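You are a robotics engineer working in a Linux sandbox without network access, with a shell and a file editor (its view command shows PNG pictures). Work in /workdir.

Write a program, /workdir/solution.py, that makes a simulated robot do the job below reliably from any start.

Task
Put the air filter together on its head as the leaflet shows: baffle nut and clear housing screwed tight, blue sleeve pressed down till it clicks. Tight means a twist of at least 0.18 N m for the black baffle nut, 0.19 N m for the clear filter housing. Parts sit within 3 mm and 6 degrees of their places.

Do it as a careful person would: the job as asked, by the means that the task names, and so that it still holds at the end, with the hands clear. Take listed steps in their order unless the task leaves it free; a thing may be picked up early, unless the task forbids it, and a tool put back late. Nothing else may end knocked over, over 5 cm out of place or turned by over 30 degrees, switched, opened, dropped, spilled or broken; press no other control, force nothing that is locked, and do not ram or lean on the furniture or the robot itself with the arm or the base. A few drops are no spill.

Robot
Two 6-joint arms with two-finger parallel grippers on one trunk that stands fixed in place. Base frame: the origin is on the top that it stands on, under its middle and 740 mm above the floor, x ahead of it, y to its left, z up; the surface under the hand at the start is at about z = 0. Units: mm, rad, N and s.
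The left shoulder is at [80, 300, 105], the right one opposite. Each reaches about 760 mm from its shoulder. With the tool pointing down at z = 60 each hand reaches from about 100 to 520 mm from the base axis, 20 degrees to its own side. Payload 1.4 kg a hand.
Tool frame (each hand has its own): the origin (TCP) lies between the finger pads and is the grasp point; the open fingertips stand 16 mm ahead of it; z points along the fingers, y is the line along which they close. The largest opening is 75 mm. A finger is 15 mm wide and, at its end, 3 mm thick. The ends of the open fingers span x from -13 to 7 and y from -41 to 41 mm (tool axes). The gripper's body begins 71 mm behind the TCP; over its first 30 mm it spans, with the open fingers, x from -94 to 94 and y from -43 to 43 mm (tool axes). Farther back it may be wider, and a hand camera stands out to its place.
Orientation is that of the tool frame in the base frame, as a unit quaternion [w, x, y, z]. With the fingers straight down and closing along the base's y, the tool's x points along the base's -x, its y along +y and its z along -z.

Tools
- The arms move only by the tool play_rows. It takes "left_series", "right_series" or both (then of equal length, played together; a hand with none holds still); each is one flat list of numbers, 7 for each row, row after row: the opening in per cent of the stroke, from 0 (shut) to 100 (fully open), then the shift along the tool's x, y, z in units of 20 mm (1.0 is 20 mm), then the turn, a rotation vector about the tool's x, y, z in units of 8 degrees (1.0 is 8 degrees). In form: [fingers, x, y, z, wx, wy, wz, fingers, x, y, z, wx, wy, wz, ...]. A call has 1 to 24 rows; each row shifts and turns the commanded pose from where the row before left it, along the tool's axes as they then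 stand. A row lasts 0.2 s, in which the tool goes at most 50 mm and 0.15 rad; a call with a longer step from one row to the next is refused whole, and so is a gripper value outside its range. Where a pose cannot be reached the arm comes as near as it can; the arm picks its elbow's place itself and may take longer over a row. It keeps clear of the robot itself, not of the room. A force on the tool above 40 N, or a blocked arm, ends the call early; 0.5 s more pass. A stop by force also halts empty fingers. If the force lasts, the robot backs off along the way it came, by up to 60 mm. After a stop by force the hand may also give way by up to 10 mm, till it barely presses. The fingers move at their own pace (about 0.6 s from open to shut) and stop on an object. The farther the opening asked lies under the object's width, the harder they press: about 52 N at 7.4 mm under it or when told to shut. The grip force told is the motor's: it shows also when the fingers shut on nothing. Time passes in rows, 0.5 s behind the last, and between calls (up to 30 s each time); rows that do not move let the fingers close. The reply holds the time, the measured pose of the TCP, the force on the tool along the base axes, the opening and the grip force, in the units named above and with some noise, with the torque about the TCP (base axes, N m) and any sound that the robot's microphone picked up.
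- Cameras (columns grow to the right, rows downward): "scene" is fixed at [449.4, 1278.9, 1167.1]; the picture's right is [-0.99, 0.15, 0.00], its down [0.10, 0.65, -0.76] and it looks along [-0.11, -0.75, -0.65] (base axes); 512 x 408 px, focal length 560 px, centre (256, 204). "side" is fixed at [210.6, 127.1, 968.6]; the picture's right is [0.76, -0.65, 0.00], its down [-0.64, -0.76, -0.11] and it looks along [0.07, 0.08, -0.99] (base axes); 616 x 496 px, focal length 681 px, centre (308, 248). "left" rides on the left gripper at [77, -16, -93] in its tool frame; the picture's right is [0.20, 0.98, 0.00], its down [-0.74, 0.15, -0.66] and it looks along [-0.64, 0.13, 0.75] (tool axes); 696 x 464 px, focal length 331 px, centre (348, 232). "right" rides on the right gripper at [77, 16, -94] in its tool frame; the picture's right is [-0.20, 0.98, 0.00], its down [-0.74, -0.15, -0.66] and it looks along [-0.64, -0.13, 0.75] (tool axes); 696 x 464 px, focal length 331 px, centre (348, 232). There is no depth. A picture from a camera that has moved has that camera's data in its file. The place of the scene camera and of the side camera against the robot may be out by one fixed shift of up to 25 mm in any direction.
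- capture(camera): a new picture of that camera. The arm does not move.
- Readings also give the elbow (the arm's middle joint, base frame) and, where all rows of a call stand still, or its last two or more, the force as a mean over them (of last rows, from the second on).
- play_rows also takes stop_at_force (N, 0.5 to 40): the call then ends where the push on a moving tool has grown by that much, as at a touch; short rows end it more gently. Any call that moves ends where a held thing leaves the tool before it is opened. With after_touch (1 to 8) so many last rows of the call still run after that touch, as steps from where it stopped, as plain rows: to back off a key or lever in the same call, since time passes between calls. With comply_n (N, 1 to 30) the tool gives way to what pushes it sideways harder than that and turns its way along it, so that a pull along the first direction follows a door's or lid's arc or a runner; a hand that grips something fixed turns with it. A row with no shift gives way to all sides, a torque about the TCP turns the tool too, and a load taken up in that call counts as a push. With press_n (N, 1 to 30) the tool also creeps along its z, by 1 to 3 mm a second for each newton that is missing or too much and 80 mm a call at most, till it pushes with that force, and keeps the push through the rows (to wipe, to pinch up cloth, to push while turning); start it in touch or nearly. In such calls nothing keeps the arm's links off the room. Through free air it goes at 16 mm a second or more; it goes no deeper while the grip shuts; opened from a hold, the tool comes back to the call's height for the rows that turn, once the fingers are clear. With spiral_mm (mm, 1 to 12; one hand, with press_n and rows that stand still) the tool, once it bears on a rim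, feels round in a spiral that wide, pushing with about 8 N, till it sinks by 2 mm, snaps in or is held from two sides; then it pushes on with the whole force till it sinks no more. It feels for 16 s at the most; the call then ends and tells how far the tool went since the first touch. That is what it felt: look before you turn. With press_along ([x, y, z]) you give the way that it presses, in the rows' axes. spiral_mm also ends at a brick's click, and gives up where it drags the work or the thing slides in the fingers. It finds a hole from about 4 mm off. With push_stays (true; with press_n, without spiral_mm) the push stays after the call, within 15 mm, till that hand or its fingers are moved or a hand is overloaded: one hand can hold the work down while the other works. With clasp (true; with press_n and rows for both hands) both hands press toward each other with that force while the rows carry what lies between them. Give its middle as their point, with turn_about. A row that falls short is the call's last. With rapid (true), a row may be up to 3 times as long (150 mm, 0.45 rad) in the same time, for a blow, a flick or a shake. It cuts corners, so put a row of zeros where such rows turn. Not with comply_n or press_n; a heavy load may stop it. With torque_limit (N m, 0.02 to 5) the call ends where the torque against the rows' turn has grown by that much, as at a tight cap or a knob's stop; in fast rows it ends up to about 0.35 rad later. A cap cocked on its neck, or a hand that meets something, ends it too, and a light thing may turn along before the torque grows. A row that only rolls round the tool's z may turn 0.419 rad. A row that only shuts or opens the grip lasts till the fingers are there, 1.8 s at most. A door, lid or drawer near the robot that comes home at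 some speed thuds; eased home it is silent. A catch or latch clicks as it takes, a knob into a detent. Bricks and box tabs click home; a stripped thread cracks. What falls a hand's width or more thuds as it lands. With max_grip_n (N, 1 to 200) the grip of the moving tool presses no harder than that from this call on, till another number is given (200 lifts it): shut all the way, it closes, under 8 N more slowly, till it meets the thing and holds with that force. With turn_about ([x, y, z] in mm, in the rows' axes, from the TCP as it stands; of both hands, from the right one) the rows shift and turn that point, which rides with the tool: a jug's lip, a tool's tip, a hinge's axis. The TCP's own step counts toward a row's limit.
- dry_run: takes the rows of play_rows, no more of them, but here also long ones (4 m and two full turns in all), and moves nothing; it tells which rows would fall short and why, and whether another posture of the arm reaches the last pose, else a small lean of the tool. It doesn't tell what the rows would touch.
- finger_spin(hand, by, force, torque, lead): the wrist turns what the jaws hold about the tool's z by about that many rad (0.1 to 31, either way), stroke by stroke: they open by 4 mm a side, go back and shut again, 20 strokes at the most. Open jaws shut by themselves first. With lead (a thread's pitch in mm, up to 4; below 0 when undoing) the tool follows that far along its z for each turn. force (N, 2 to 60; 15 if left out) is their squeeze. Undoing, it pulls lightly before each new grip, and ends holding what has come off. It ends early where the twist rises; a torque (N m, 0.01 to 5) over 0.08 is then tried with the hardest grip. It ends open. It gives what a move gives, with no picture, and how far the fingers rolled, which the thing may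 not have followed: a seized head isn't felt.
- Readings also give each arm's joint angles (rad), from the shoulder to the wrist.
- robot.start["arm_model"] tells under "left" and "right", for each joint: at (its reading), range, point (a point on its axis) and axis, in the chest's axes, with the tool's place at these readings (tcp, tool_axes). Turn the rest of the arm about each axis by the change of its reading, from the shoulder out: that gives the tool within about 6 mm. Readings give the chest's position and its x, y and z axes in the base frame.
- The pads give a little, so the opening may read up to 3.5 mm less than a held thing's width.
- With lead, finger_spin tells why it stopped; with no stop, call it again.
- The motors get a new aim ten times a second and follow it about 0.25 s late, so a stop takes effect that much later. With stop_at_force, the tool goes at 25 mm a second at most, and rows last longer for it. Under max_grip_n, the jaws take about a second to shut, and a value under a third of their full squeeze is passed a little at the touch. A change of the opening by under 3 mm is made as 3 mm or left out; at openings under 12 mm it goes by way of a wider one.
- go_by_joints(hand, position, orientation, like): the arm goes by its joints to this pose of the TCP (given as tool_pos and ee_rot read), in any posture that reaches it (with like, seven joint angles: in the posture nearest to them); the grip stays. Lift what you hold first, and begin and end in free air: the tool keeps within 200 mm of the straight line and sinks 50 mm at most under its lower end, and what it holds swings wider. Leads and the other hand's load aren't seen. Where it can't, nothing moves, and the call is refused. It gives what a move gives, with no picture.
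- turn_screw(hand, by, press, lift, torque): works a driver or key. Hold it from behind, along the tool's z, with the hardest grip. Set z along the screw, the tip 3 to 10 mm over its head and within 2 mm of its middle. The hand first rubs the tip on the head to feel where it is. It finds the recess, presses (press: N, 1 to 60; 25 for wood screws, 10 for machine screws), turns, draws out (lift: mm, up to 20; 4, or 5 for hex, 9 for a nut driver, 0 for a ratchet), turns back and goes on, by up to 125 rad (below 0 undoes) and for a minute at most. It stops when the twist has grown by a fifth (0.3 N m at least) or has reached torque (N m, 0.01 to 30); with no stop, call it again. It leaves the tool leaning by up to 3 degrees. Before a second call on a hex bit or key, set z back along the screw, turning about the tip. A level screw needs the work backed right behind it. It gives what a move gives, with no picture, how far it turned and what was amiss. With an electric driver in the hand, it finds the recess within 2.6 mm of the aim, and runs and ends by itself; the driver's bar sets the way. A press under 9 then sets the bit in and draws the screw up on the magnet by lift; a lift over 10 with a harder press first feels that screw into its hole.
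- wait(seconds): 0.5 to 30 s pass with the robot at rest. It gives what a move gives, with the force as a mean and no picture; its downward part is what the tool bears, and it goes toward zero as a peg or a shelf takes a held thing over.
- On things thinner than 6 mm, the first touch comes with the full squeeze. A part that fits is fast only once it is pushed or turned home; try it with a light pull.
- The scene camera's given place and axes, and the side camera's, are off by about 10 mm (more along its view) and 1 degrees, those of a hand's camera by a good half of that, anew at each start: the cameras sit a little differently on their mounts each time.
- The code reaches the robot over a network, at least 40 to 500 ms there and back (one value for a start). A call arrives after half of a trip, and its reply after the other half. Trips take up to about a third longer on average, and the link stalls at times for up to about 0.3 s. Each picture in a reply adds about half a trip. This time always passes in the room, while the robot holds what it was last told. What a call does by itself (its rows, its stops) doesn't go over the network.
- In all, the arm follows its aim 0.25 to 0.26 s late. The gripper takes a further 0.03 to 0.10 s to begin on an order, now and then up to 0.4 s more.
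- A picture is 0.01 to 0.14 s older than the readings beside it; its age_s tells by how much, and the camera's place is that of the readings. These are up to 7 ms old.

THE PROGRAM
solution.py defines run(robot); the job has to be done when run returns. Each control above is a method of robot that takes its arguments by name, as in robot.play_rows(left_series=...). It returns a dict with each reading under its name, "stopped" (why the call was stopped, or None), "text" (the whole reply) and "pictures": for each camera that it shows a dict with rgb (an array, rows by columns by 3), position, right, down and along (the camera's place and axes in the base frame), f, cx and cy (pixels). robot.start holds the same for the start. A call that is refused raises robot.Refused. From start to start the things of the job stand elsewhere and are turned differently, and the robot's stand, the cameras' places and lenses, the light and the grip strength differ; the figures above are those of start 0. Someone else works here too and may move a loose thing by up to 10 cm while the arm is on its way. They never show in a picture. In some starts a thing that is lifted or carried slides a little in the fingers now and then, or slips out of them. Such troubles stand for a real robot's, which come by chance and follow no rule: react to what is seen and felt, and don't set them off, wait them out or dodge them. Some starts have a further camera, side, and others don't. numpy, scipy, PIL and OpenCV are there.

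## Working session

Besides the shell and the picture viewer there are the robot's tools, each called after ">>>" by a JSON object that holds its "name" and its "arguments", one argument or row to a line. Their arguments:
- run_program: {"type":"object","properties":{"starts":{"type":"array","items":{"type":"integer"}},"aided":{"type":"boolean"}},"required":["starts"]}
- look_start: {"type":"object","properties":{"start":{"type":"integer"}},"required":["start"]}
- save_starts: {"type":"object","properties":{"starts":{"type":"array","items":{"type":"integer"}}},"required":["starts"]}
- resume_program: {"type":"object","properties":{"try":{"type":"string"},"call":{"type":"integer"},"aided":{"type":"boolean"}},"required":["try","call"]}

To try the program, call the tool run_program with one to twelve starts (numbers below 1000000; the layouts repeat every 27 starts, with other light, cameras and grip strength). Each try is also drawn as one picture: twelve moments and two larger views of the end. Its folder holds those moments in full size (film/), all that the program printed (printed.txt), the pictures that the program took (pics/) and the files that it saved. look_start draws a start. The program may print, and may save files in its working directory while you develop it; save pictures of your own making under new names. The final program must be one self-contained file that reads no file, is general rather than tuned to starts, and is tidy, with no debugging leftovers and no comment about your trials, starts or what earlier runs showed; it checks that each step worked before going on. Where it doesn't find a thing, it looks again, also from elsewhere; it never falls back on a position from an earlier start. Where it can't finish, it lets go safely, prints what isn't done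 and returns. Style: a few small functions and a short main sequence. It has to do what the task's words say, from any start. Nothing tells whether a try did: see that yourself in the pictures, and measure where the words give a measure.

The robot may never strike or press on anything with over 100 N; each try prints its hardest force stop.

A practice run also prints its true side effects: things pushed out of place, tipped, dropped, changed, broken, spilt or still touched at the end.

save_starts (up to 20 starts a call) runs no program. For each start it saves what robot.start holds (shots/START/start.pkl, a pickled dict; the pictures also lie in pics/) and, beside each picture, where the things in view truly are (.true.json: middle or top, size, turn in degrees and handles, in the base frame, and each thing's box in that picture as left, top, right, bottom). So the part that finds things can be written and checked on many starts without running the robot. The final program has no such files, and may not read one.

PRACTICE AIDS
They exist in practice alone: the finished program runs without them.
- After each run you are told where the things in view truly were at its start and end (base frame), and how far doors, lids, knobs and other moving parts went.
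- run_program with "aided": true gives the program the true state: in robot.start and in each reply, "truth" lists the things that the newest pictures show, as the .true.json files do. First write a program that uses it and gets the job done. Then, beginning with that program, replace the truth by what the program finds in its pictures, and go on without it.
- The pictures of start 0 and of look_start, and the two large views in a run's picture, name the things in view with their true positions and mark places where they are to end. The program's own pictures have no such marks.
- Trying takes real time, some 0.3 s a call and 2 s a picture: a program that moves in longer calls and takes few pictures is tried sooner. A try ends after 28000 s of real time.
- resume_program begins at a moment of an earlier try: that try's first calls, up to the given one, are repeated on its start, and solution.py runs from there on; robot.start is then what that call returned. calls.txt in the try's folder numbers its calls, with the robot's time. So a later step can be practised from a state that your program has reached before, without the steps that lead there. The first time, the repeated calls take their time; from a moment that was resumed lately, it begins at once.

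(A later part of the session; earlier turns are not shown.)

```bash
cd /workdir && ls && wc -l src/*.py tools/*.py && cat src/a_geom.py src/b_vision.py src/c_things.py src/d_find.py
```

```text
pics
runs
shots
solution.py
src
start0
tools
view
   75 src/a_geom.py
  177 src/b_vision.py
  118 src/c_things.py
   73 src/d_find.py
   47 src/dev.py
   96 src/e_kin.py
   44 src/f_route.py
   78 src/g_belief.py
  108 src/h_arm.py
   65 src/i_plan.py
  102 src/j_look.py
   62 src/k_steps.py
   34 src/kin.py
    7 tools/build.py
   15 tools/common.py
   23 tools/devhooks.py
   49 tools/lib.py
   15 tools/sheet.py
   15 tools/zoom.py
 1203 total
"""Assemble the air filter: swirl ring, element, baffle nut, housing, guard sleeve.

Lengths are in mm, angles in rad, poses are 4 x 4 matrices. A part's frame has its origin in the middle of the face
that goes down on the head and z along its axis. The fixture's frame stands on the table under the stud.
"""
import itertools
from collections import namedtuple

import cv2
import numpy as np
from scipy.spatial.transform import Rotation

DEG = np.pi / 180
X, Y, Z = np.eye(3)


# ---------------------------------------------------------------- geometry

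def unit(v):
    return v / np.maximum(np.linalg.norm(v, axis=-1, keepdims=True), 1e-9)


def pose(shift=(0, 0, 0), turn=(0, 0, 0)):
    """The pose with this origin and rotation vector; both may be stacks."""
    shift, turn = np.broadcast_arrays(np.asarray(shift, float), np.asarray(turn, float))
    T = np.zeros(shift.shape[:-1] + (4, 4))
    T[..., :3, :3] = Rotation.from_rotvec(turn.reshape(-1, 3).copy()).as_matrix().reshape(T[..., :3, :3].shape)
    T[..., :3, 3], T[..., 3, 3] = shift, 1
    return T


def frame(origin, z, x):
    """The pose with this origin and z axis, and its x axis as near to x as can be."""
    z = unit(np.asarray(z, float))
    y = unit(np.cross(z, x))
    T = np.eye(4)
    T[:3] = np.column_stack([np.cross(y, z), y, z, origin])
    return T


def inv(T):
    return np.linalg.inv(T)


def place(T, points):
    return np.asarray(points, float) @ np.swapaxes(T[..., :3, :3], -1, -2) + (T[..., None, :3, 3] if T.ndim > 2 else T[:3, 3])


def turn_of(T):
    return Rotation.from_matrix(T[..., :3, :3]).as_rotvec()


def twist(T):
    return np.concatenate([T[..., :3, 3], turn_of(T)], -1)


def twisted(x):
    return pose(x[..., :3], x[..., 3:])


def spread(shift, turn):
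    """The covariance of a pose that may be off by so much."""
    return np.diag(np.r_[np.ones(3) * shift, np.ones(3) * turn] ** 2)


def raised(T, height):
    return pose(height * Z) @ T


def angle(a, b):
    return float(np.arccos(np.clip(unit(a) @ unit(b), -1, 1)))


def grid(*axes):
    return np.array(list(itertools.product(*axes)), float)


# ---------------------------------------------------------------- fitting outlines to pictures
# An outline is an array (n, 3, 3): for each sample its point, its tangent and a vector that points out of the body.

def segment(a, b, out, step=3.0):
    a, b = np.asarray(a, float), np.asarray(b, float)
    n = max(1, round(np.linalg.norm(b - a) / step))
    points = a + (b - a) * ((np.arange(n) + 0.5) / n)[:, None]
    return np.stack(np.broadcast_arrays(points, unit(b - a), np.asarray(out, float)), 1)


def circle(radius, z, step=2.0, centre=(0, 0)):
    a = np.linspace(0, 2 * np.pi, max(8, round(2 * np.pi * radius / step)), endpoint=False)
    out = np.stack([np.cos(a), np.sin(a), 0 * a], 1)
    return np.stack([out * radius + [*centre, z], np.cross(Z, out), out], 1)


def rectangle(low, high, z, step):
    corners = [(low[0], low[1], z), (high[0], low[1], z), (high[0], high[1], z), (low[0], high[1], z)]
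    return np.concatenate([segment(corners[i - 1], corners[i], out, step) for i, out in enumerate((-X, -Y, X, Y))])


def flanks(profile, eye, step=2.0):
    """The two sides of a body of revolution round z, given as (radius, z) from the bottom up, as the eye sees them."""
    sides = [np.zeros((0, 3, 3))]
    for (r0, z0), (r1, z1) in zip(profile, profile[1:]):
        slope = (r1 - r0) / (z1 - z0)
        cosine = (r0 + slope * (eye[2] - z0)) / max(np.hypot(*eye[:2]), 1e-6)
        for a in np.arctan2(eye[1], eye[0]) + np.array([1, -1]) * np.arccos(cosine) if abs(cosine) < 1 else ():
            out = np.array([np.cos(a), np.sin(a), 0])
            sides.append(segment(r0 * out + z0 * Z, r1 * out + z1 * Z, out - slope * Z, step))
    return np.concatenate(sides)


def hidden(points, eye, boxes=(), cylinders=()):
    """Which points lie behind a box (low corner, high corner) or a cylinder round z (radius, low, high)."""
    ray = eye - points
    ray[np.abs(ray) < 1e-6] = 1e-6
    blocked = np.zeros(len(points), bool)
    least = 0.8 / np.linalg.norm(ray, axis=1)
    for low, high in boxes:
        a, b = (np.add(low, 0.2) - points) / ray, (np.subtract(high, 0.2) - points) / ray
        blocked |= np.minimum(np.maximum(a, b).min(1), 1) > np.maximum(np.minimum(a, b).max(1), least)
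    for radius, low, high in cylinders:
        a, b = (low + 0.2 - points[:, 2]) / ray[:, 2], (high - 0.2 - points[:, 2]) / ray[:, 2]
        flat = (ray[:, :2] ** 2).sum(1)
        middle = -(points[:, :2] * ray[:, :2]).sum(1) / flat
        half = np.sqrt(np.maximum(middle ** 2 - ((points[:, :2] ** 2).sum(1) - (radius - 0.2) ** 2) / flat, 0))
        leave = np.minimum(np.minimum(np.maximum(a, b), middle + half), 1)
        blocked |= leave > np.maximum(np.maximum(np.minimum(a, b), middle - half), least)
    return blocked


WOOD = np.float32([0.26, -0.36])
Fit = namedtuple('Fit', 'pose doubt share')


class View:
    """A picture, the pose of its camera and a mask of the pixels that are not covered by the hand.

    A pixel's tint is its log brightness, its log of red over green and its log of blue over green.
    """

    def __init__(self, picture, camera=None):
        self.rgb = np.ascontiguousarray(picture['rgb'][..., :3], np.float32)
        self.smooth = cv2.GaussianBlur(self.rgb, (0, 0), 0.8)
        self.f, self.centre = picture['f'], np.array([picture['cx'], picture['cy']]) - 0.5
        self.camera = frame(picture['position'], picture['along'], picture['right']) if camera is None else camera
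        self.free = np.ones(self.rgb.shape[:2], np.uint8)
        level = np.log(self.smooth + 8)
        self.tint = np.dstack([level.mean(2), level[..., 0] - level[..., 1], level[..., 2] - level[..., 1]])
        self.not_wood, self.fields = None, {}

    def project(self, T, points):
        local = place(inv(self.camera) @ T, points)
        return local[..., :2] / np.maximum(local[..., 2:], 1) * self.f + self.centre

    def rays(self, pixels):
        flat = (np.asarray(pixels, float) - self.centre) / self.f
        return unit(np.concatenate([flat, np.ones_like(flat[..., :1])], -1)) @ self.camera[:3, :3].T

    def on_level(self, pixels, height):
        """Where the pixels' rays meet a level plane; far away for rays that never do."""
        rays = self.rays(pixels)
        return self.camera[:3, 3] + rays * (height - self.camera[2, 3]) / np.minimum(rays[..., 2:], -1e-3)

    def eye(self, T):
        return place(inv(T), self.camera[:3, 3])

    def sample(self, image, pixels):
        flat = pixels.reshape(-1, 2).astype(np.float32)
        padded = np.resize(flat, (-(-len(flat) // 256), 256, 2))
        values = cv2.remap(image, padded, None, cv2.INTER_LINEAR if image.dtype == np.float32 else cv2.INTER_NEAREST)
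        return values.reshape((-1,) + image.shape[2:])[:len(flat)].reshape(pixels.shape[:-1] + image.shape[2:])

    def patch(self, T, points, margin=0):
        """A mask of the hull of the points, widened by so many pixels."""
        hull = cv2.convexHull(np.clip(self.project(T, points), -4000, 4000).round().astype(np.int32))
        mask = cv2.fillConvexPoly(np.zeros_like(self.free), hull, 1)
        return cv2.polylines(mask, [hull], True, 1, 2 * margin + 1) > 0

    def cover(self, T, points, margin=3):
        self.free[self.patch(T, points, margin)] = 0

    def trace(self, T, outline):
        """The outline's pixels, and their unit normals, pointing out of the body."""
        at, along, out = (self.project(T, outline[:, 0] + 0.1 * v) for v in (0, outline[:, 1], outline[:, 2]))
        normal = unit((along - at)[..., ::-1] * [1, -1])
        return at, normal * np.where((normal * (out - at)).sum(-1, keepdims=True) < 0, -1, 1)

    def field(self, blur):
        """The direction of the edges at each pixel, as the doubled angle's cosine and sine times their clarity."""
        if blur not in self.fields:
            level = np.log(self.smooth + 25)
            gx, gy = (cv2.Sobel(level, cv2.CV_32F, *d, scale=1 / 8) for d in ((1, 0), (0, 1)))
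            xx, xy, yy = (gx * gx).sum(2), (gx * gy).sum(2), (gy * gy).sum(2)
            both = np.dstack([xx - yy, 2 * xy]) / (xx + yy + 0.035 ** 2)[..., None]
            self.fields[blur] = cv2.GaussianBlur(both, (0, 0), blur) if blur else both
        return self.fields[blur]

    def agreement(self, T, outline, blur=0):
        """How well edges run along the outline, from 0 (chance) to 1, for one pose or a stack of them."""
        at, n = self.trace(T, outline)
        field, seen = self.sample(self.field(blur), at), self.sample(self.free, at)
        along = field[..., 0] * (n[..., 0] ** 2 - n[..., 1] ** 2) + field[..., 1] * 2 * n[..., 0] * n[..., 1]
        return (along * seen).sum(-1) / np.maximum(seen.sum(-1), 0.35 * len(outline))

    def nearest_edges(self, at, normal, reach, polarity=None):
        """For each pixel: the offset along its normal to the likeliest edge, and a weight for it."""
        steps = np.arange(-reach - 1.5, reach + 1.6, 0.5)
        line = at[:, None] + steps[:, None] * normal[:, None]
        side = normal[:, None, ::-1] * [1, -1]
        profile = sum(self.sample(self.smooth, line + k * side) for k in (-1, 0, 1)) / 3
        slope = (profile[:, 2:] - profile[:, :-2]) / (profile.mean((1, 2), keepdims=True) + 25)
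        strength = np.linalg.norm(slope, axis=2) if polarity is None else np.maximum(slope @ polarity, 0)
        before, peak, after = strength[:, :-2], strength[:, 1:-1], strength[:, 2:]
        offsets = steps[2:-2]
        merit = (peak >= before) * (peak >= after) * np.sqrt(peak) * np.exp(-0.7 * (offsets / reach) ** 2)
        pick = np.arange(len(at)), merit.argmax(1)
        fine = 0.25 * (after - before)[pick] / np.maximum((2 * peak - before - after)[pick], 1e-6)
        clear = self.sample(self.free, line).min(1) * (merit[pick] > 0)
        return offsets[pick[1]] + np.clip(fine, -0.5, 0.5), clear * peak[pick] ** 2 / (peak[pick] ** 2 + 0.05 ** 2)

    def fit(self, T, outline_of, prior, doubt, reaches=(6, 4, 3, 2, 2), polarity=None):
        """Draw the pose T onto the picture's edges; outline_of(eye) gives the outline.

        doubt is the covariance of the prior pose, as shift and turn in its own axes. Returns the pose, its
        covariance and the share of the visible outline that lies on edges.
        """
        x, stiff = twist(inv(prior) @ T), inv(doubt)
        nudges = np.vstack([np.zeros(6), np.diag([1e-2] * 3 + [1e-4] * 3)])
        for reach in reaches:
            poses = prior @ twisted(x + nudges)
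            outline = outline_of(self.eye(poses[0]))
            at, normal = self.trace(poses[0], outline)
            miss, weight = self.nearest_edges(at, normal, reach, polarity)
            slopes = ((self.project(poses[1:], outline[:, 0]) - at) * normal).sum(-1).T / nudges.sum(0)
            step = np.zeros(6)
            for scale in (reach, reach / 2, reach / 4, reach / 4):
                w = weight / (1 + ((miss - slopes @ step) / scale) ** 2) ** 2 / (0.5 + reach / 4) ** 2
                firmness = slopes.T * w @ slopes + stiff
                step = np.linalg.solve(firmness, slopes.T * w @ miss - stiff @ x)
            x += step
        seen = self.sample(self.free, at).sum()
        share = (weight * (np.abs(miss - slopes @ step) < 0.9)).sum() / max(seen, 0.35 * len(outline), 1)
        return Fit(prior @ twisted(x), inv(firmness), share)

    def likeness(self, colour):
        """How near each pixel comes to a colour (a tint and its spread) while it is unlike the table's wood."""
        if self.not_wood is None:
            chroma = self.tint[..., 1:]
            brown = (np.abs(chroma - WOOD) < (0.14, 0.18)).all(2)
            wood = np.median(chroma[brown], 0) if brown.any() else WOOD
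            self.not_wood = 1 - np.exp(-0.5 * (((chroma - wood) / (0.06, 0.09)) ** 2).sum(2))
        near = np.exp(-0.5 * (((self.tint - colour[0]) / colour[1]) ** 2).sum(2))
        return (near * self.not_wood * self.free).astype(np.float32)


# ---------------------------------------------------------------- the things of the job

class Part:
    """A body of revolution. sides are its profiles and rims its round edges, both as (radius, z)."""

    def __init__(self, name, seat, colour, solids, sides, rims):
        self.name, self.seat, self.colour = name, seat, np.float32(colour)
        self.boxes, self.solids, self.sides, self.rims = [], solids, sides, rims
        self.radius, self.height = solids[0][0], solids[-1][2]
        self.hull = np.concatenate([circle(r, z, r / 2.5)[:, 0] for r, *ends in solids for z in ends])
        self.upright, self.lying = np.eye(4), frame((-self.height / 2, 0, self.radius), X, -Z)

    def outline(self, eye):
        step = self.radius / 9
        lines = np.concatenate([circle(r, z, step) for r, z in self.rims] + [flanks(p, eye, step) for p in self.sides])
        return lines[~hidden(lines[:, 0], eye, cylinders=self.solids)]

    def balls(self, T):
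        """Small balls that fill the part's shape at this pose."""
        rims = [circle(r - 4, z, 12)[:, 0] for r, low, high in self.solids if r > 4 for z in np.linspace(low + 4, high - 4, 2 + high // 30)]
        return balls(place(T, np.concatenate(rims)), 4)


RING = Part('swirl ring', 60, [(5.45, 0.02, -0.05), (0.35, 0.08, 0.1)], [(16, 0, 10)], [], [(11, 10), (6.2, 10)])
ELEMENT = Part('filter element', 70, [(4.9, 0.27, -0.7), (0.6, 0.14, 0.2)], [(12.5, 0, 32)],
               [[(12.5, 0), (12.5, 32)]], [(12.5, 0), (12.5, 32), (6.2, 32), (6.2, 0)])
NUT = Part('baffle nut', 102, [(4.3, 0.01, -0.03), (0.45, 0.08, 0.1)], [(14.8, 0, 11), (4, 11, 12)],
           [[(14.8, 0), (14.8, 11)]], [(14.8, 0), (14.8, 11), (3, 12)])
HOUSING = Part('filter housing', 50, [(5.3, -0.06, -0.01), (0.4, 0.08, 0.09)], [(23, 0, 78), (15, 78, 86), (5, 86, 100)],
               [[(23, 0), (23, 74), (21, 81), (15, 86), (8, 88)], [(5.5, 88), (5.5, 93)], [(2.5, 93), (2.5, 100)]],
               [(23, 0), (23, 10)])
SLEEVE = Part('guard sleeve', 50, [(4.4, -0.45, 0.6), (0.9, 0.25, 0.25)], [(27, 0, 62)],
              [[(27, 0), (27, 62)]], [(27, 0), (27, 62), (23.5, 62), (23.5, 0)])
PARTS = (RING, ELEMENT, NUT, HOUSING, SLEEVE)
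STUD_TOP = 108


class Fixture:
    """The filter head in its plywood cradle, with the parts that are mounted on it so far."""
    name, radius, upright = 'filter head', 55, np.eye(4)
    colour = np.float32([(5.3, 0.05, -0.26), (0.35, 0.07, 0.13)])
    boxes = [((-70, -50, 0), (70, 50, 12)), ((-27, -27, 0), (27, 27, 50)), ((-32, 28, 0), (32, 46, 34.5)),
             ((-32, -46, 0), (32, -28, 34.5)), ((-52, -8, 22), (52, 8, 38))]
    hull = np.concatenate([grid(*zip(*box)) for box in boxes])
    edges = np.concatenate(
        [rectangle((-70, -50), (70, 50), 12, 4), rectangle((-26.8, -26.8), (26.8, 26.8), 50, 3), circle(19.4, 60.2, 3),
         rectangle((-32, 28), (32, 46), 34.5, 5), rectangle((-32, -46), (32, -28), 34.5, 5)]
        + [circle(3.5, 12, 2.5, centre) for centre in grid((-58, 58), (-38, 38))])

    def __init__(self):
        self.mounted = []

    @property
    def solids(self):
        own = [(19.5, 50, 60), (5.7, 60, 100), (2.8, 100, STUD_TOP)]
        return own + [(r, low + part.seat, high + part.seat) for part in self.mounted for r, low, high in part.solids]

    def stack(self):
        return np.concatenate([circle(r, z, 10)[:, 0] for r, *ends in self.solids for z in ends])

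    def outline(self, eye):
        lines = np.concatenate([self.edges, flanks([(5.7, 60), (5.7, 98)], eye, 2)])
        return lines[~hidden(lines[:, 0], eye, self.boxes, self.solids)]


# ---------------------------------------------------------------- the gripper as its own camera sees it

# For the left hand, in tool axes with y from the finger's pad; the right hand is its mirror image.
MOUNT = frame((77.5, -16.2, -93.25), (-0.643, 0.133, 0.754), (0.2025, 0.979, 0))
FINGER_EDGES = {
    -1: np.array([(-51.7, 2.4, -36.5), (-17.3, 0, 1.7), (-4.3, 0, 15.8), (6.8, 0, 15.8), (6.1, 2.9, 15.8),
                  (6.6, 7.5, -11.5), (6.6, 25.1, -53.4), (6.4, 25.3, -58.9)]),
    1: np.array([(-50.0, 2.2, -34.3), (-16.9, 0, 2.2), (-4.5, 0, 15.8), (6.8, 0, 15.8), (6.5, 2.7, 15.1),
                 (6.6, 7.3, -11.1), (6.5, 22.9, -47.9), (5.8, 23.7, -62.6)])}
CARRIAGE = grid((-90, 8), (-64, 64), (-100, -60))


def finger_corners(opening, mirror):
    return [(edge + opening / 2 * Y) * [1, side * mirror, 1] for side, edge in FINGER_EDGES.items()]


def finger_outline(opening, mirror):
    lines = []
    for corners in finger_corners(opening, mirror):
        outward = np.sign(corners[-1, 1]) * Y
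        outs = (-X - outward, Z - X - outward, Z - outward, X + Z, X + Z + outward, X + Z + outward, X + outward)
        lines += [segment(a, b, out) for a, b, out in zip(corners, corners[1:], outs)]
    return np.concatenate(lines)


def nominal_mount(mirror):
    return np.diag([1, mirror, 1, 1]) @ MOUNT @ np.diag([mirror, 1, 1, 1])


def fit_mount(picture, opening, mirror):
    """The hand camera's pose in the tool frame, from where it sees the fingers, and the fit's quality."""
    view, outline = View(picture, nominal_mount(mirror)), finger_outline(opening, mirror)
    shifts = pose(grid(*[np.arange(-18, 19, 3)] * 3))
    at, normal = view.trace(shifts, outline)
    level = np.log(view.smooth.mean(2) + 10)
    seen = view.sample(view.free, at + 5 * normal) * view.sample(view.free, at - 5 * normal)
    contrast = np.clip(view.sample(level, at + 5 * normal) - view.sample(level, at - 5 * normal), -0.5, 0.5)
    best = shifts[np.argmax((contrast * seen).sum(1) / np.maximum(seen.sum(1), 60))]
    fit = view.fit(best, lambda eye: outline, np.eye(4), spread(8, 0.5 * DEG), (10, 8, 6, 4, 3, 2, 2), unit(np.ones(3)))
    return inv(fit.pose) @ view.camera, fit.share


def hand_view(picture, tool, mount, opening, mirror):
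    """The view of a hand camera, with the fingers and their carriage masked."""
    view = View(picture, tool @ mount)
    for corners in finger_corners(opening, mirror):
        root = corners[-1] * [1, 1, 0] - 62 * Z
        view.cover(tool, np.vstack([corners[:6], corners[5] * [1, 1, 0] - 20 * Z]))
        view.cover(tool, np.vstack([corners[[0, 5, 6, 7]], root, corners[0] - [25, 0, 25]]))
    view.cover(tool, CARRIAGE)
    return view


# ---------------------------------------------------------------- finding things on the table

Sighting = namedtuple('Sighting', 'score pose rest')


def on_table(spots):
    """Poses from rows of x, y and turn about the vertical."""
    spots = np.asarray(spots, float)
    return pose(spots * [1, 1, 0], spots[..., 2:] * Z)


def colour_peaks(view, likeness, thing, height, middle, reach):
    """The places within reach of the middle that show a patch of the thing's colour and size."""
    steps = np.arange(-reach - 3 * thing.radius, reach + 3 * thing.radius, 3)
    places = grid(middle[0] + steps, middle[1] + steps, [height])
    chart = view.sample(likeness, view.project(np.eye(4), places)).reshape(len(steps), -1)
    size = thing.radius / 3
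    chart = cv2.GaussianBlur(chart, (0, 0), 0.7 * size) - cv2.GaussianBlur(chart, (0, 0), 1.6 * size)
    peaks = np.flatnonzero((chart == cv2.dilate(chart, np.ones((2 * round(size) + 1,) * 2))) & (chart > 0.015))
    peaks = peaks[np.linalg.norm(places[peaks, :2] - middle[:2], axis=1) < reach]
    return places[peaks[np.argsort(-chart.flat[peaks])][:4]]


def colour_match(view, likeness, thing, T):
    """How well the thing's colour fills its outline at this pose, and stops there."""
    at, normal = view.trace(T, thing.outline(view.eye(T)))
    inner = (at - 1.5 * normal)[view.sample(view.free, at) > 0]
    around = view.patch(T, thing.hull, 8) & ~view.patch(T, thing.hull, 3) & (view.free > 0)
    if len(inner) < 0.5 * len(at) or not around.any():
        return 0
    return np.percentile(view.sample(likeness, inner), 70) * (1 - likeness[around].mean()) ** 2


def find(view, thing, rest, middle=(330, 100), reach=520):
    """The best sighting of a thing that rests on the table in the given way."""
    likeness, best = view.likeness(thing.colour), Sighting(0, None, rest)
    is_round = isinstance(thing, Part) and rest[2, 2] != 0
    turns = np.arange(0, 1 if is_round else 180, 7.5) * DEG
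    steps = np.linspace(-0.7, 0.7, 11) * max(thing.radius, 18)
    ways = (0, np.pi) if thing is HOUSING and not is_round else (0,)
    for peak, way in itertools.product(colour_peaks(view, likeness, thing, place(rest, thing.hull)[:, 2].mean(), middle, reach), ways):
        poses = np.array([on_table(grid(peak[0] + steps, peak[1] + steps, [turn + way])) @ rest for turn in turns])
        merit = [view.agreement(P, thing.outline(view.eye(P[len(P) // 2]))[::2], 1 if is_round else 2) for P in poses]
        T = poses.reshape(-1, 4, 4)[np.argmax(merit)]
        fit = view.fit(T, thing.outline, T, spread(12, 4 * DEG), (4, 3, 2, 2) if is_round else (8, 6, 4, 3, 2, 2))
        score = fit.share * np.sqrt(colour_match(view, likeness, thing, fit.pose))
        if score > best.score:
            best = Sighting(score, fit.pose, rest)
    return best


LEAFLET_COLOUR = np.float32([(5.35, 0.04, -0.08), (0.35, 0.08, 0.09)])
LEAFLET_FACE = frame((0, -96.5, 0), (0, -265, 134), X)
LEAFLET_EDGES = rectangle((-210, 0), (210, 297), 0, 25)


def find_leaflet(views):
    """The pose on the table at which the leaflet's pale face best fits all the views, and how well."""
    views = [(view, view.likeness(LEAFLET_COLOUR)) for view in views]
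    spots = grid(np.arange(150, 800, 35), np.arange(-450, 600, 35), np.arange(0, 360, 10) * DEG)
    for gap, step in ((28, 12), (12, 4), (5, 0)):
        faces, merit = on_table(spots) @ LEAFLET_FACE, np.zeros(len(spots))
        edges = LEAFLET_EDGES[::2 if gap > 20 else 1]
        for view, likeness in views:
            inner, outer = (view.project(faces, edges[:, 0] + way * gap * edges[:, 2]) for way in (-1, 1))
            contrast = (view.sample(likeness, inner) - view.sample(likeness, outer) - 0.1)
            seen = view.sample(view.free, inner) * view.sample(view.free, outer)
            merit += (contrast * seen).mean(1) * (place(inv(faces), view.camera[None, :3, 3])[:, 0, 2] > 0)
        best = spots[np.argsort(-merit)[:4]]
        spots = (best[:, None] + grid(*[range(-2, 3)] * 3) * [step, step, step / 4 * DEG]).reshape(-1, 3)
    return on_table(best[0]), merit.max()
```

```bash
cd /workdir && cat src/e_kin.py src/f_route.py src/g_belief.py src/h_arm.py
```

```text
# ---------------------------------------------------------------- kinematics and collision model
# A posture is the six joint angles of either arm; all functions take stacks of them.

BASES = {'left': np.array([60., 300, 105]), 'right': np.array([60., -300, 105])}
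LIMITS = np.array([(-2.58, -1.535, 0.035, -1.535, 0.035, -2.059), (2.58, 2.059, 3.054, 1.535, 3.106, 2.059)])
SHOULDER, UPPER_ARM, FOREARM, WRIST, KINK, TOOL = 20, 264, 252.3, 74, 0.2402, np.array([44, 0, 166.2])
DOWN = np.diag([-1., 1, -1, 1])


def hinge(shift, axis, turn):
    """Poses shifted so far and turned about the coordinate axis 0, 1 or 2."""
    T = np.tile(pose(shift), np.shape(turn) + (1, 1))
    i, j = (axis + 1) % 3, (axis + 2) % 3
    T[..., i, i] = T[..., j, j] = np.cos(turn)
    T[..., j, i], T[..., i, j] = np.sin(turn), -np.sin(turn)
    return T


def links(hand, q):
    """The poses of the upper arm, the forearm, the wrist, the hand before its roll and the tool."""
    q = np.moveaxis(q, -1, 0)
    upper = hinge(BASES[hand], 2, -q[0]) @ hinge(SHOULDER * X, 1, q[1])
    fore = upper @ hinge(UPPER_ARM * Z, 1, q[2] - KINK)
    wrist = fore @ hinge(FOREARM * Z, 1, q[3] + KINK)
    neck = wrist @ hinge(WRIST * Z, 0, np.pi / 2 - q[4])
    return upper, fore, wrist, neck, neck @ hinge(0 * Z, 2, -q[5]) @ pose(TOOL)


def tool_at(hand, q):
    return links(hand, q)[-1]


def posture_for(hand, T):
    """The posture for a tool pose; out of reach, the elbow is stretched beyond its limit."""
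    w = T[..., :3, 3] - T[..., :3, :3] @ TOOL - BASES[hand]
    swing = -np.arctan2(w[..., 1], w[..., 0])
    M = hinge(0 * Z, 2, swing) @ T
    pitch = np.arctan2(M[..., 0, 2], M[..., 2, 2]) % (2 * np.pi)
    out, up = np.hypot(w[..., 0], w[..., 1]) - SHOULDER - WRIST * np.sin(pitch), w[..., 2] - WRIST * np.cos(pitch)
    far = np.hypot(out, up)
    lift = np.arctan2(out, up) - np.arccos(np.clip((UPPER_ARM ** 2 + far ** 2 - FOREARM ** 2) / (2 * UPPER_ARM * far), -1, 1))
    bend = np.arccos(np.clip((far ** 2 - UPPER_ARM ** 2 - FOREARM ** 2) / (2 * UPPER_ARM * FOREARM), -1, 1)) + KINK
    return np.stack([swing, lift, bend, pitch - lift - bend, np.arccos(np.clip(-M[..., 1, 2], -1, 1)),
                     -np.arctan2(M[..., 1, 0], M[..., 1, 1])], -1)


def slack(q):
    """How far the posture is from a joint's limit or a stretched elbow."""
    return np.minimum(np.minimum(q - LIMITS[0], LIMITS[1] - q).min(-1), (q[..., 2] - KINK - 0.15) / 3)


def balls(points, radius):
    return np.column_stack([points, np.full(len(points), radius)])


FINGER_BALLS = np.array([(-3, 1.5, 14, 2), (5, 1.5, 14, 2), (-14, 2, 2, 2), (4, 3, 0, 3), (-8, 4, -12, 4), (-26, 4, -12, 3),
                         (2, 7, -22, 5), (-38, 6, -26, 4), (-18, 8, -30, 7), (-1, 11, -38, 8), (-50, 9, -42, 7),
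                         (-25, 13, -50, 11), (-4, 14, -55, 11), (-50, 14, -58, 11), (-74, 12, -60, 10)])
HAND_BALLS = np.vstack([balls(grid((-79, -55, -31, -7), (-29, 0, 29), [-86]), 17), balls(grid([-44], [0], (-120, -155)), 34),
                        [(10, -8, -125, 14), (35, -12, -120, 12), (60, -15, -114, 12), (88, -18, -106, 22)]])
LINK_BALLS = [balls(grid([0], [0], np.linspace(90, UPPER_ARM, 5)), 40), balls(grid([0], [0], np.linspace(0, FOREARM, 7)), 36),
              balls(grid([0], [0], [0, WRIST / 2]), 40), balls([(0, 0, 0), (-58, 0, 0)], 38)]


def tool_balls(hand, opening):
    fingers = FINGER_BALLS + [0, opening / 2, 0, 0]
    return np.vstack([fingers, fingers * [1, -1, 1, 1], HAND_BALLS * [1, np.sign(BASES[hand][1]), 1, 1]])


def gap(points, body):
    """The signed distance of points from a body's boxes and its cylinders round z."""
    radial, gaps = np.hypot(points[..., 0], points[..., 1]), []
    sides = [[np.abs(points[..., k] - (low[k] + high[k]) / 2) - (high[k] - low[k]) / 2 for k in range(3)] for low, high in body.boxes]
    sides += [[radial - r, np.abs(points[..., 2] - (low + high) / 2) - (high - low) / 2] for r, low, high in body.solids]
    for side in sides:
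        gaps.append(np.sqrt(sum(np.maximum(s, 0) ** 2 for s in side)) + np.minimum(np.maximum.reduce(side), 0))
    return np.minimum.reduce(gaps)


Body = namedtuple('Body', 'boxes solids')
LEAFLET = Body((((-214, -4, -10), (214, 301, 4)),), ())
MAST = [(Body([], [(52, 0, 50), (42, 50, 105)]), np.eye(4)), (Body([], [(25, 0, 800)]), frame(90 * Z, (-1, 0, 3), X))]
ARM_FOOT, ARM_LINK = Body([], [(50, -105, 45)]), Body([], [(38, 0, UPPER_ARM)])
ARM_HAND = Body((((-96, -64, -100), (10, 64, 16)), ((-140, -45, -270), (-5, 45, -100)), ((-5, -36, -135), (105, 36, -88))), ())


def clearance(hand, q, carried, bodies):
    """The least room between the arm, with these balls on its tool, and the bodies or its own upper arm."""
    frames, sets = links(hand, q), LINK_BALLS + [carried]
    points = np.concatenate([place(T, s[:, :3]) for T, s in zip(frames, sets)], -2)
    radii = np.concatenate(sets)[:, 3]
    own = np.minimum(gap(place(inv(frames[0]) @ frames[-1], carried[:, :3]), ARM_LINK),
                     gap(points[..., -len(carried):, :] - BASES[hand], ARM_FOOT)) - carried[:, 3]
    return np.minimum.reduce([(gap(place(inv(T), points), body) - radii).min(-1) for body, T in bodies] + [own.min(-1)])


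# ---------------------------------------------------------------- routes

HIGH = np.array([0, -0.05, 1.29, 1.48, np.pi / 2, 0])
ABOVE_PARTS = (Body([((-2000, -2000, -500), (2000, 2000, 45))], []), np.eye(4))
TABLE = (Body([((-2000, -2000, -500), (2000, 2000, 0))], []), np.eye(4))
RANDOM = np.random.default_rng(0)


def through(corners, steps):
    """Postures along straight legs in joint space; corners is (..., number of corners, 6)."""
    share = np.linspace(0, 1, steps + 1)[1:, None]
    legs = corners[..., :-1, None, :] * (1 - share) + corners[..., 1:, None, :] * share
    return legs.reshape(corners.shape[:-2] + (-1, 6))


def route(hand, start, goal, carried, bodies, room=30):
    """The corners of a short way that keeps this much room, or near its ends as much as they leave; and its shortfall."""
    ends = np.array([start, goal])
    places = tool_at(hand, ends)[:, :3, 3]

    def shortfall(corners, steps):
        q = through(corners, steps)
        away = np.linalg.norm(tool_at(hand, q)[..., None, :3, 3] - places, axis=-1)
        misses = []
        for group in (bodies, [ABOVE_PARTS]):
            need = np.minimum((clearance(hand, ends, carried, group) - 3 + 0.2 * away).min(-1), room)
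            misses.append((need - clearance(hand, q, carried, group)).max(-1))
        return np.maximum(np.maximum(*misses), 0)

    best = ends, shortfall(ends, 40)
    for wide in np.linspace(0.15, 1.3, 10):
        if best[1] == 0:
            break
        along = np.sort(RANDOM.uniform(-0.2, 1.2, (24, 2, 1)).clip(0, 1), 1)
        vias = start + along * (goal - start)
        vias[..., 1:4] += (HIGH - vias)[..., 1:4] * RANDOM.uniform(0.3, 1, (24, 2, 1)) * min(wide, 1)
        vias = np.clip(vias + RANDOM.normal(0, 0.25 * wide, vias.shape), *(LIMITS + [[0.1], [-0.1]]))
        vias[..., 2] = np.maximum(vias[..., 2], KINK + 0.4)
        ways = np.concatenate([np.tile(start, (24, 1, 1)), vias, np.tile(goal, (24, 1, 1))], 1)
        way = ways[np.argmin(20 * shortfall(ways, 10) + np.abs(np.diff(ways, axis=1)).sum((1, 2)))]
        best = min(best, (way, shortfall(way, 25)), key=lambda found: found[1])
    return best


# ---------------------------------------------------------------- what an arm believes

OFFSET, SAG, PLAY, MOUNTING, HEAD, TARGET, HELD = (slice(*ends) for ends in itertools.pairwise((0, 6, 10, 16, 22, 25, 28, 34)))
PLAY_DOUBT = np.diag(np.array([0.1, 0.15, 0.2, 0.35, 0.3, 0.2]) * DEG) ** 2


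class Belief:
    """A Kalman filter for the errors of an arm's joints and camera mount and for the poses of what it works on:
    the fixture, the part to be picked (target) and the part in the fingers (held)."""

    def __init__(self, hand):
        self.hand, self.x, self.P = hand, np.zeros(HELD.stop), np.zeros((HELD.stop,) * 2)
        self.mount, self.rest, self.grasp = nominal_mount(np.sign(BASES[hand][1])), np.eye(4), np.eye(4)
        self.reset(OFFSET, np.array([0, -0.5, 1.3, -0.5, 0, 0]) * DEG, np.diag(np.array([0.05, 0.6, 1, 2, 2, 2]) * DEG) ** 2)
        self.reset(SAG, np.array([1.5, 0, 10, 8]) * DEG, np.diag(np.array([1, 1, 5, 5]) * DEG) ** 2)
        self.reset(PLAY, 0, PLAY_DOUBT)
        self.reset(MOUNTING, 0, spread(0.8, 0.25 * DEG))

    def reset(self, slot, value, doubt):
        self.P[slot], self.P[:, slot] = 0, 0
        self.x[slot], self.P[slot, slot] = value, doubt

    def put(self, slot, T):
        """Begin anew with a thing that rests on the table at about this pose."""
        self.reset(slot, [*T[:2, 3], np.arctan2(T[1, 0], T[0, 0])], np.diag([40, 40, 0.2]) ** 2)

    def moved(self, change):
        """The joints' play is forgotten as they turn."""
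        keep = np.exp(-np.abs(change).max() / 0.15)
        self.x[PLAY] *= keep
        self.P[PLAY] *= keep
        self.P[:, PLAY] *= keep
        self.P[PLAY, PLAY] += (1 - keep ** 2) * PLAY_DOUBT

    def error(self, x, q):
        """True posture less read posture; each joint sags by the lever, in metres, of the hand's weight."""
        upper, fore, wrist, neck, tool = links(self.hand, q)
        weight = tool[..., :3, :] @ (-30, 0, -120, 1)
        levers = [np.cross(way * T[..., :3, k], T[..., :3, 3] - weight)[..., 2] / 1000
                  for T, k, way in ((upper, 1, 1), (fore, 1, 1), (wrist, 1, 1), (neck, 0, -1))]
        return x[..., OFFSET] + x[..., PLAY] + (x[..., SAG] * np.stack(levers, -1)) @ np.eye(6)[1:5]

    def tool(self, x, q):
        return tool_at(self.hand, q + self.error(x, q))

    def camera(self, x, q):
        return self.tool(x, q) @ self.mount @ twisted(x[..., MOUNTING])

    def thing(self, slot, x, q):
        if slot == HELD:
            return self.tool(x, q) @ self.grasp @ twisted(x[..., HELD])
        return on_table(x[..., slot]) @ (self.rest if slot == TARGET else np.eye(4))

    def measure(self, view, q, thing, slot, guess=None, least=0.5):
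        """Fit the thing to the view, taken in read posture q, and learn from it if the fit is good enough."""
        xs = self.x + 1e-5 * np.eye(len(self.x) + 1, len(self.x), -1)
        seen = inv(self.camera(xs, q)) @ self.thing(slot, xs, q)
        H = twist(inv(seen[0]) @ seen[1:]).T / 1e-5
        doubt = H @ self.P @ H.T + spread(0.25, 0.15 * DEG)
        prior = view.camera @ seen[0]
        if guess is None:
            tries = prior @ twisted(RANDOM.multivariate_normal(np.zeros(6), 2 * doubt, 400))
            guesses = [prior, tries[np.argmax(view.agreement(tries, thing.outline(view.eye(prior))[::2], 1))]]
        else:
            guesses = [guess]
        fit = max((view.fit(T, thing.outline, prior, doubt, (4, 3, 2, 2)) for T in guesses), key=lambda f: f.share)
        change = twist(inv(prior) @ fit.pose)
        note('  measure', thing.name, 'share %.2f' % fit.share, change / [1, 1, 1, DEG, DEG, DEG], 'chi %.0f' % (change @ inv(doubt) @ change))  #DEV
        sketch(view, thing, prior, fit)  #DEV
        if fit.share >= least:
            gain = self.P @ H.T @ inv(doubt)
            self.x += gain @ change
            self.P -= gain @ (doubt - fit.doubt) @ gain.T
            self.P = (self.P + self.P.T) / 2
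            view.camera = self.camera(self.x, q)
        return fit.share >= least


# ---------------------------------------------------------------- driving an arm

class Trouble(Exception):
    """A step did not work."""


class Arm:
    """One arm, moved in true poses. places maps each thing that is not in a hand to its pose; both arms share it."""

    def __init__(self, robot, hand, places):
        self.robot, self.hand, self.places, self.belief = robot, hand, places, Belief(hand)
        self.mirror, self.reading, self.aperture = np.sign(BASES[hand][1]), robot.start, 75
        self.load = self.other = None

    @property
    def read(self):
        w, *xyz = self.reading[self.hand + '_ee_rot']
        return posture_for(self.hand, pose(self.reading[self.hand + '_tool_pos'], Rotation.from_quat([*xyz, w]).as_rotvec()))

    @property
    def posture(self):
        return self.read + self.belief.error(self.belief.x, self.read)

    @property
    def tool(self):
        return tool_at(self.hand, self.posture)

    @property
    def opening(self):
        return self.reading[self.hand + '_opening']

    def where(self, slot):
        return self.belief.thing(slot, self.belief.x, self.read)

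    def bodies(self, without=None):
        """All that the arm must keep clear of."""
        upper, fore, _, _, tool = links(self.other.hand, self.other.posture)
        arm = [(ARM_FOOT, pose(BASES[self.other.hand])), (ARM_LINK, upper), (ARM_LINK, fore), (ARM_HAND, tool)]
        return MAST + arm + [(thing, T) for thing, T in self.places.items() if thing is not without]

    def carried(self):
        own = tool_balls(self.hand, self.opening)
        return own if self.load is None else np.vstack([own, self.load.balls(inv(self.tool) @ self.where(HELD))])

    def call(self, control, **arguments):
        before = self.read
        self.reading = getattr(self.robot, control)(**arguments)
        self.belief.moved(self.read - before)
        trace(self, control, arguments)  #DEV
        return self.reading['stopped']

    def play(self, steps, **options):
        """Play steps of the tool (shift and turn in its own axes); returns why it stopped early, if it did."""
        rows = np.column_stack([np.full(len(steps), self.aperture / 0.75), np.divide(steps, [20] * 3 + [8 * DEG] * 3)])
        for first in range(0, len(rows), 24):
            stopped = self.call('play_rows', **{self.hand + '_series': rows[first:first + 24].ravel().tolist()}, **options)
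            if stopped:
                return stopped

    def follow(self, postures, pace=35, **options):
        """Go through these true postures, at so many mm a row."""
        q = np.vstack([self.read, postures - self.belief.error(self.belief.x, postures)])
        q = np.vstack([q[0], through(q, -(-60 // len(postures)))])
        T = tool_at(self.hand, q)
        steps = twist(inv(T[:-1]) @ T[1:])
        effort = np.maximum(np.linalg.norm(steps[:, :3], axis=1), 300 * np.linalg.norm(steps[:, 3:], axis=1)) / pace
        rows = np.r_[0, np.cumsum(effort + 1e-9)]
        marks = np.linspace(0, rows[-1], int(rows[-1]) + 2)
        T = tool_at(self.hand, np.column_stack([np.interp(marks, rows, joint) for joint in q.T]))
        return self.play(twist(inv(T[:-1]) @ T[1:]), **options)

    def slide(self, goal, pace=15, **options):
        """Go straight to a true pose of the tool."""
        start = self.tool
        line = start @ twisted(np.linspace(0.1, 1, 10)[:, None] * twist(inv(start) @ goal))
        return self.follow(posture_for(self.hand, line), pace, **options)

    def settle(self, goal, within=0.7):
        """Go straight to a true pose, and make up for what the soft joints leave."""
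        for _ in range(3):
            miss = twist(inv(self.tool) @ goal)
            if np.linalg.norm(miss * [1, 1, 1, 80, 80, 80]) < within:
                return
            if self.slide(goal):
                raise Trouble('the hand met something')

    def travel(self, goal):
        """Go to a true posture by a free way."""
        corners, shortfall = route(self.hand, self.posture, goal, self.carried(), self.bodies())
        note('travel', self.hand, goal, len(corners), 'short %.0f' % shortfall)  #DEV
        if shortfall > 22:
            raise Trouble('there is no free way')
        if self.follow(corners[1:]):
            raise Trouble('the arm was stopped on its way')

    def grip(self, aperture, force=200):
        self.aperture = aperture
        self.play(np.zeros((1, 6)), max_grip_n=force)

    def picture(self):
        return self.robot.capture(camera=self.hand)['pictures'][self.hand]

    def look(self):
        view = hand_view(self.picture(), self.tool, self.belief.mount, self.opening, self.mirror)
        view.camera = self.belief.camera(self.belief.x, self.read)
        return view
```

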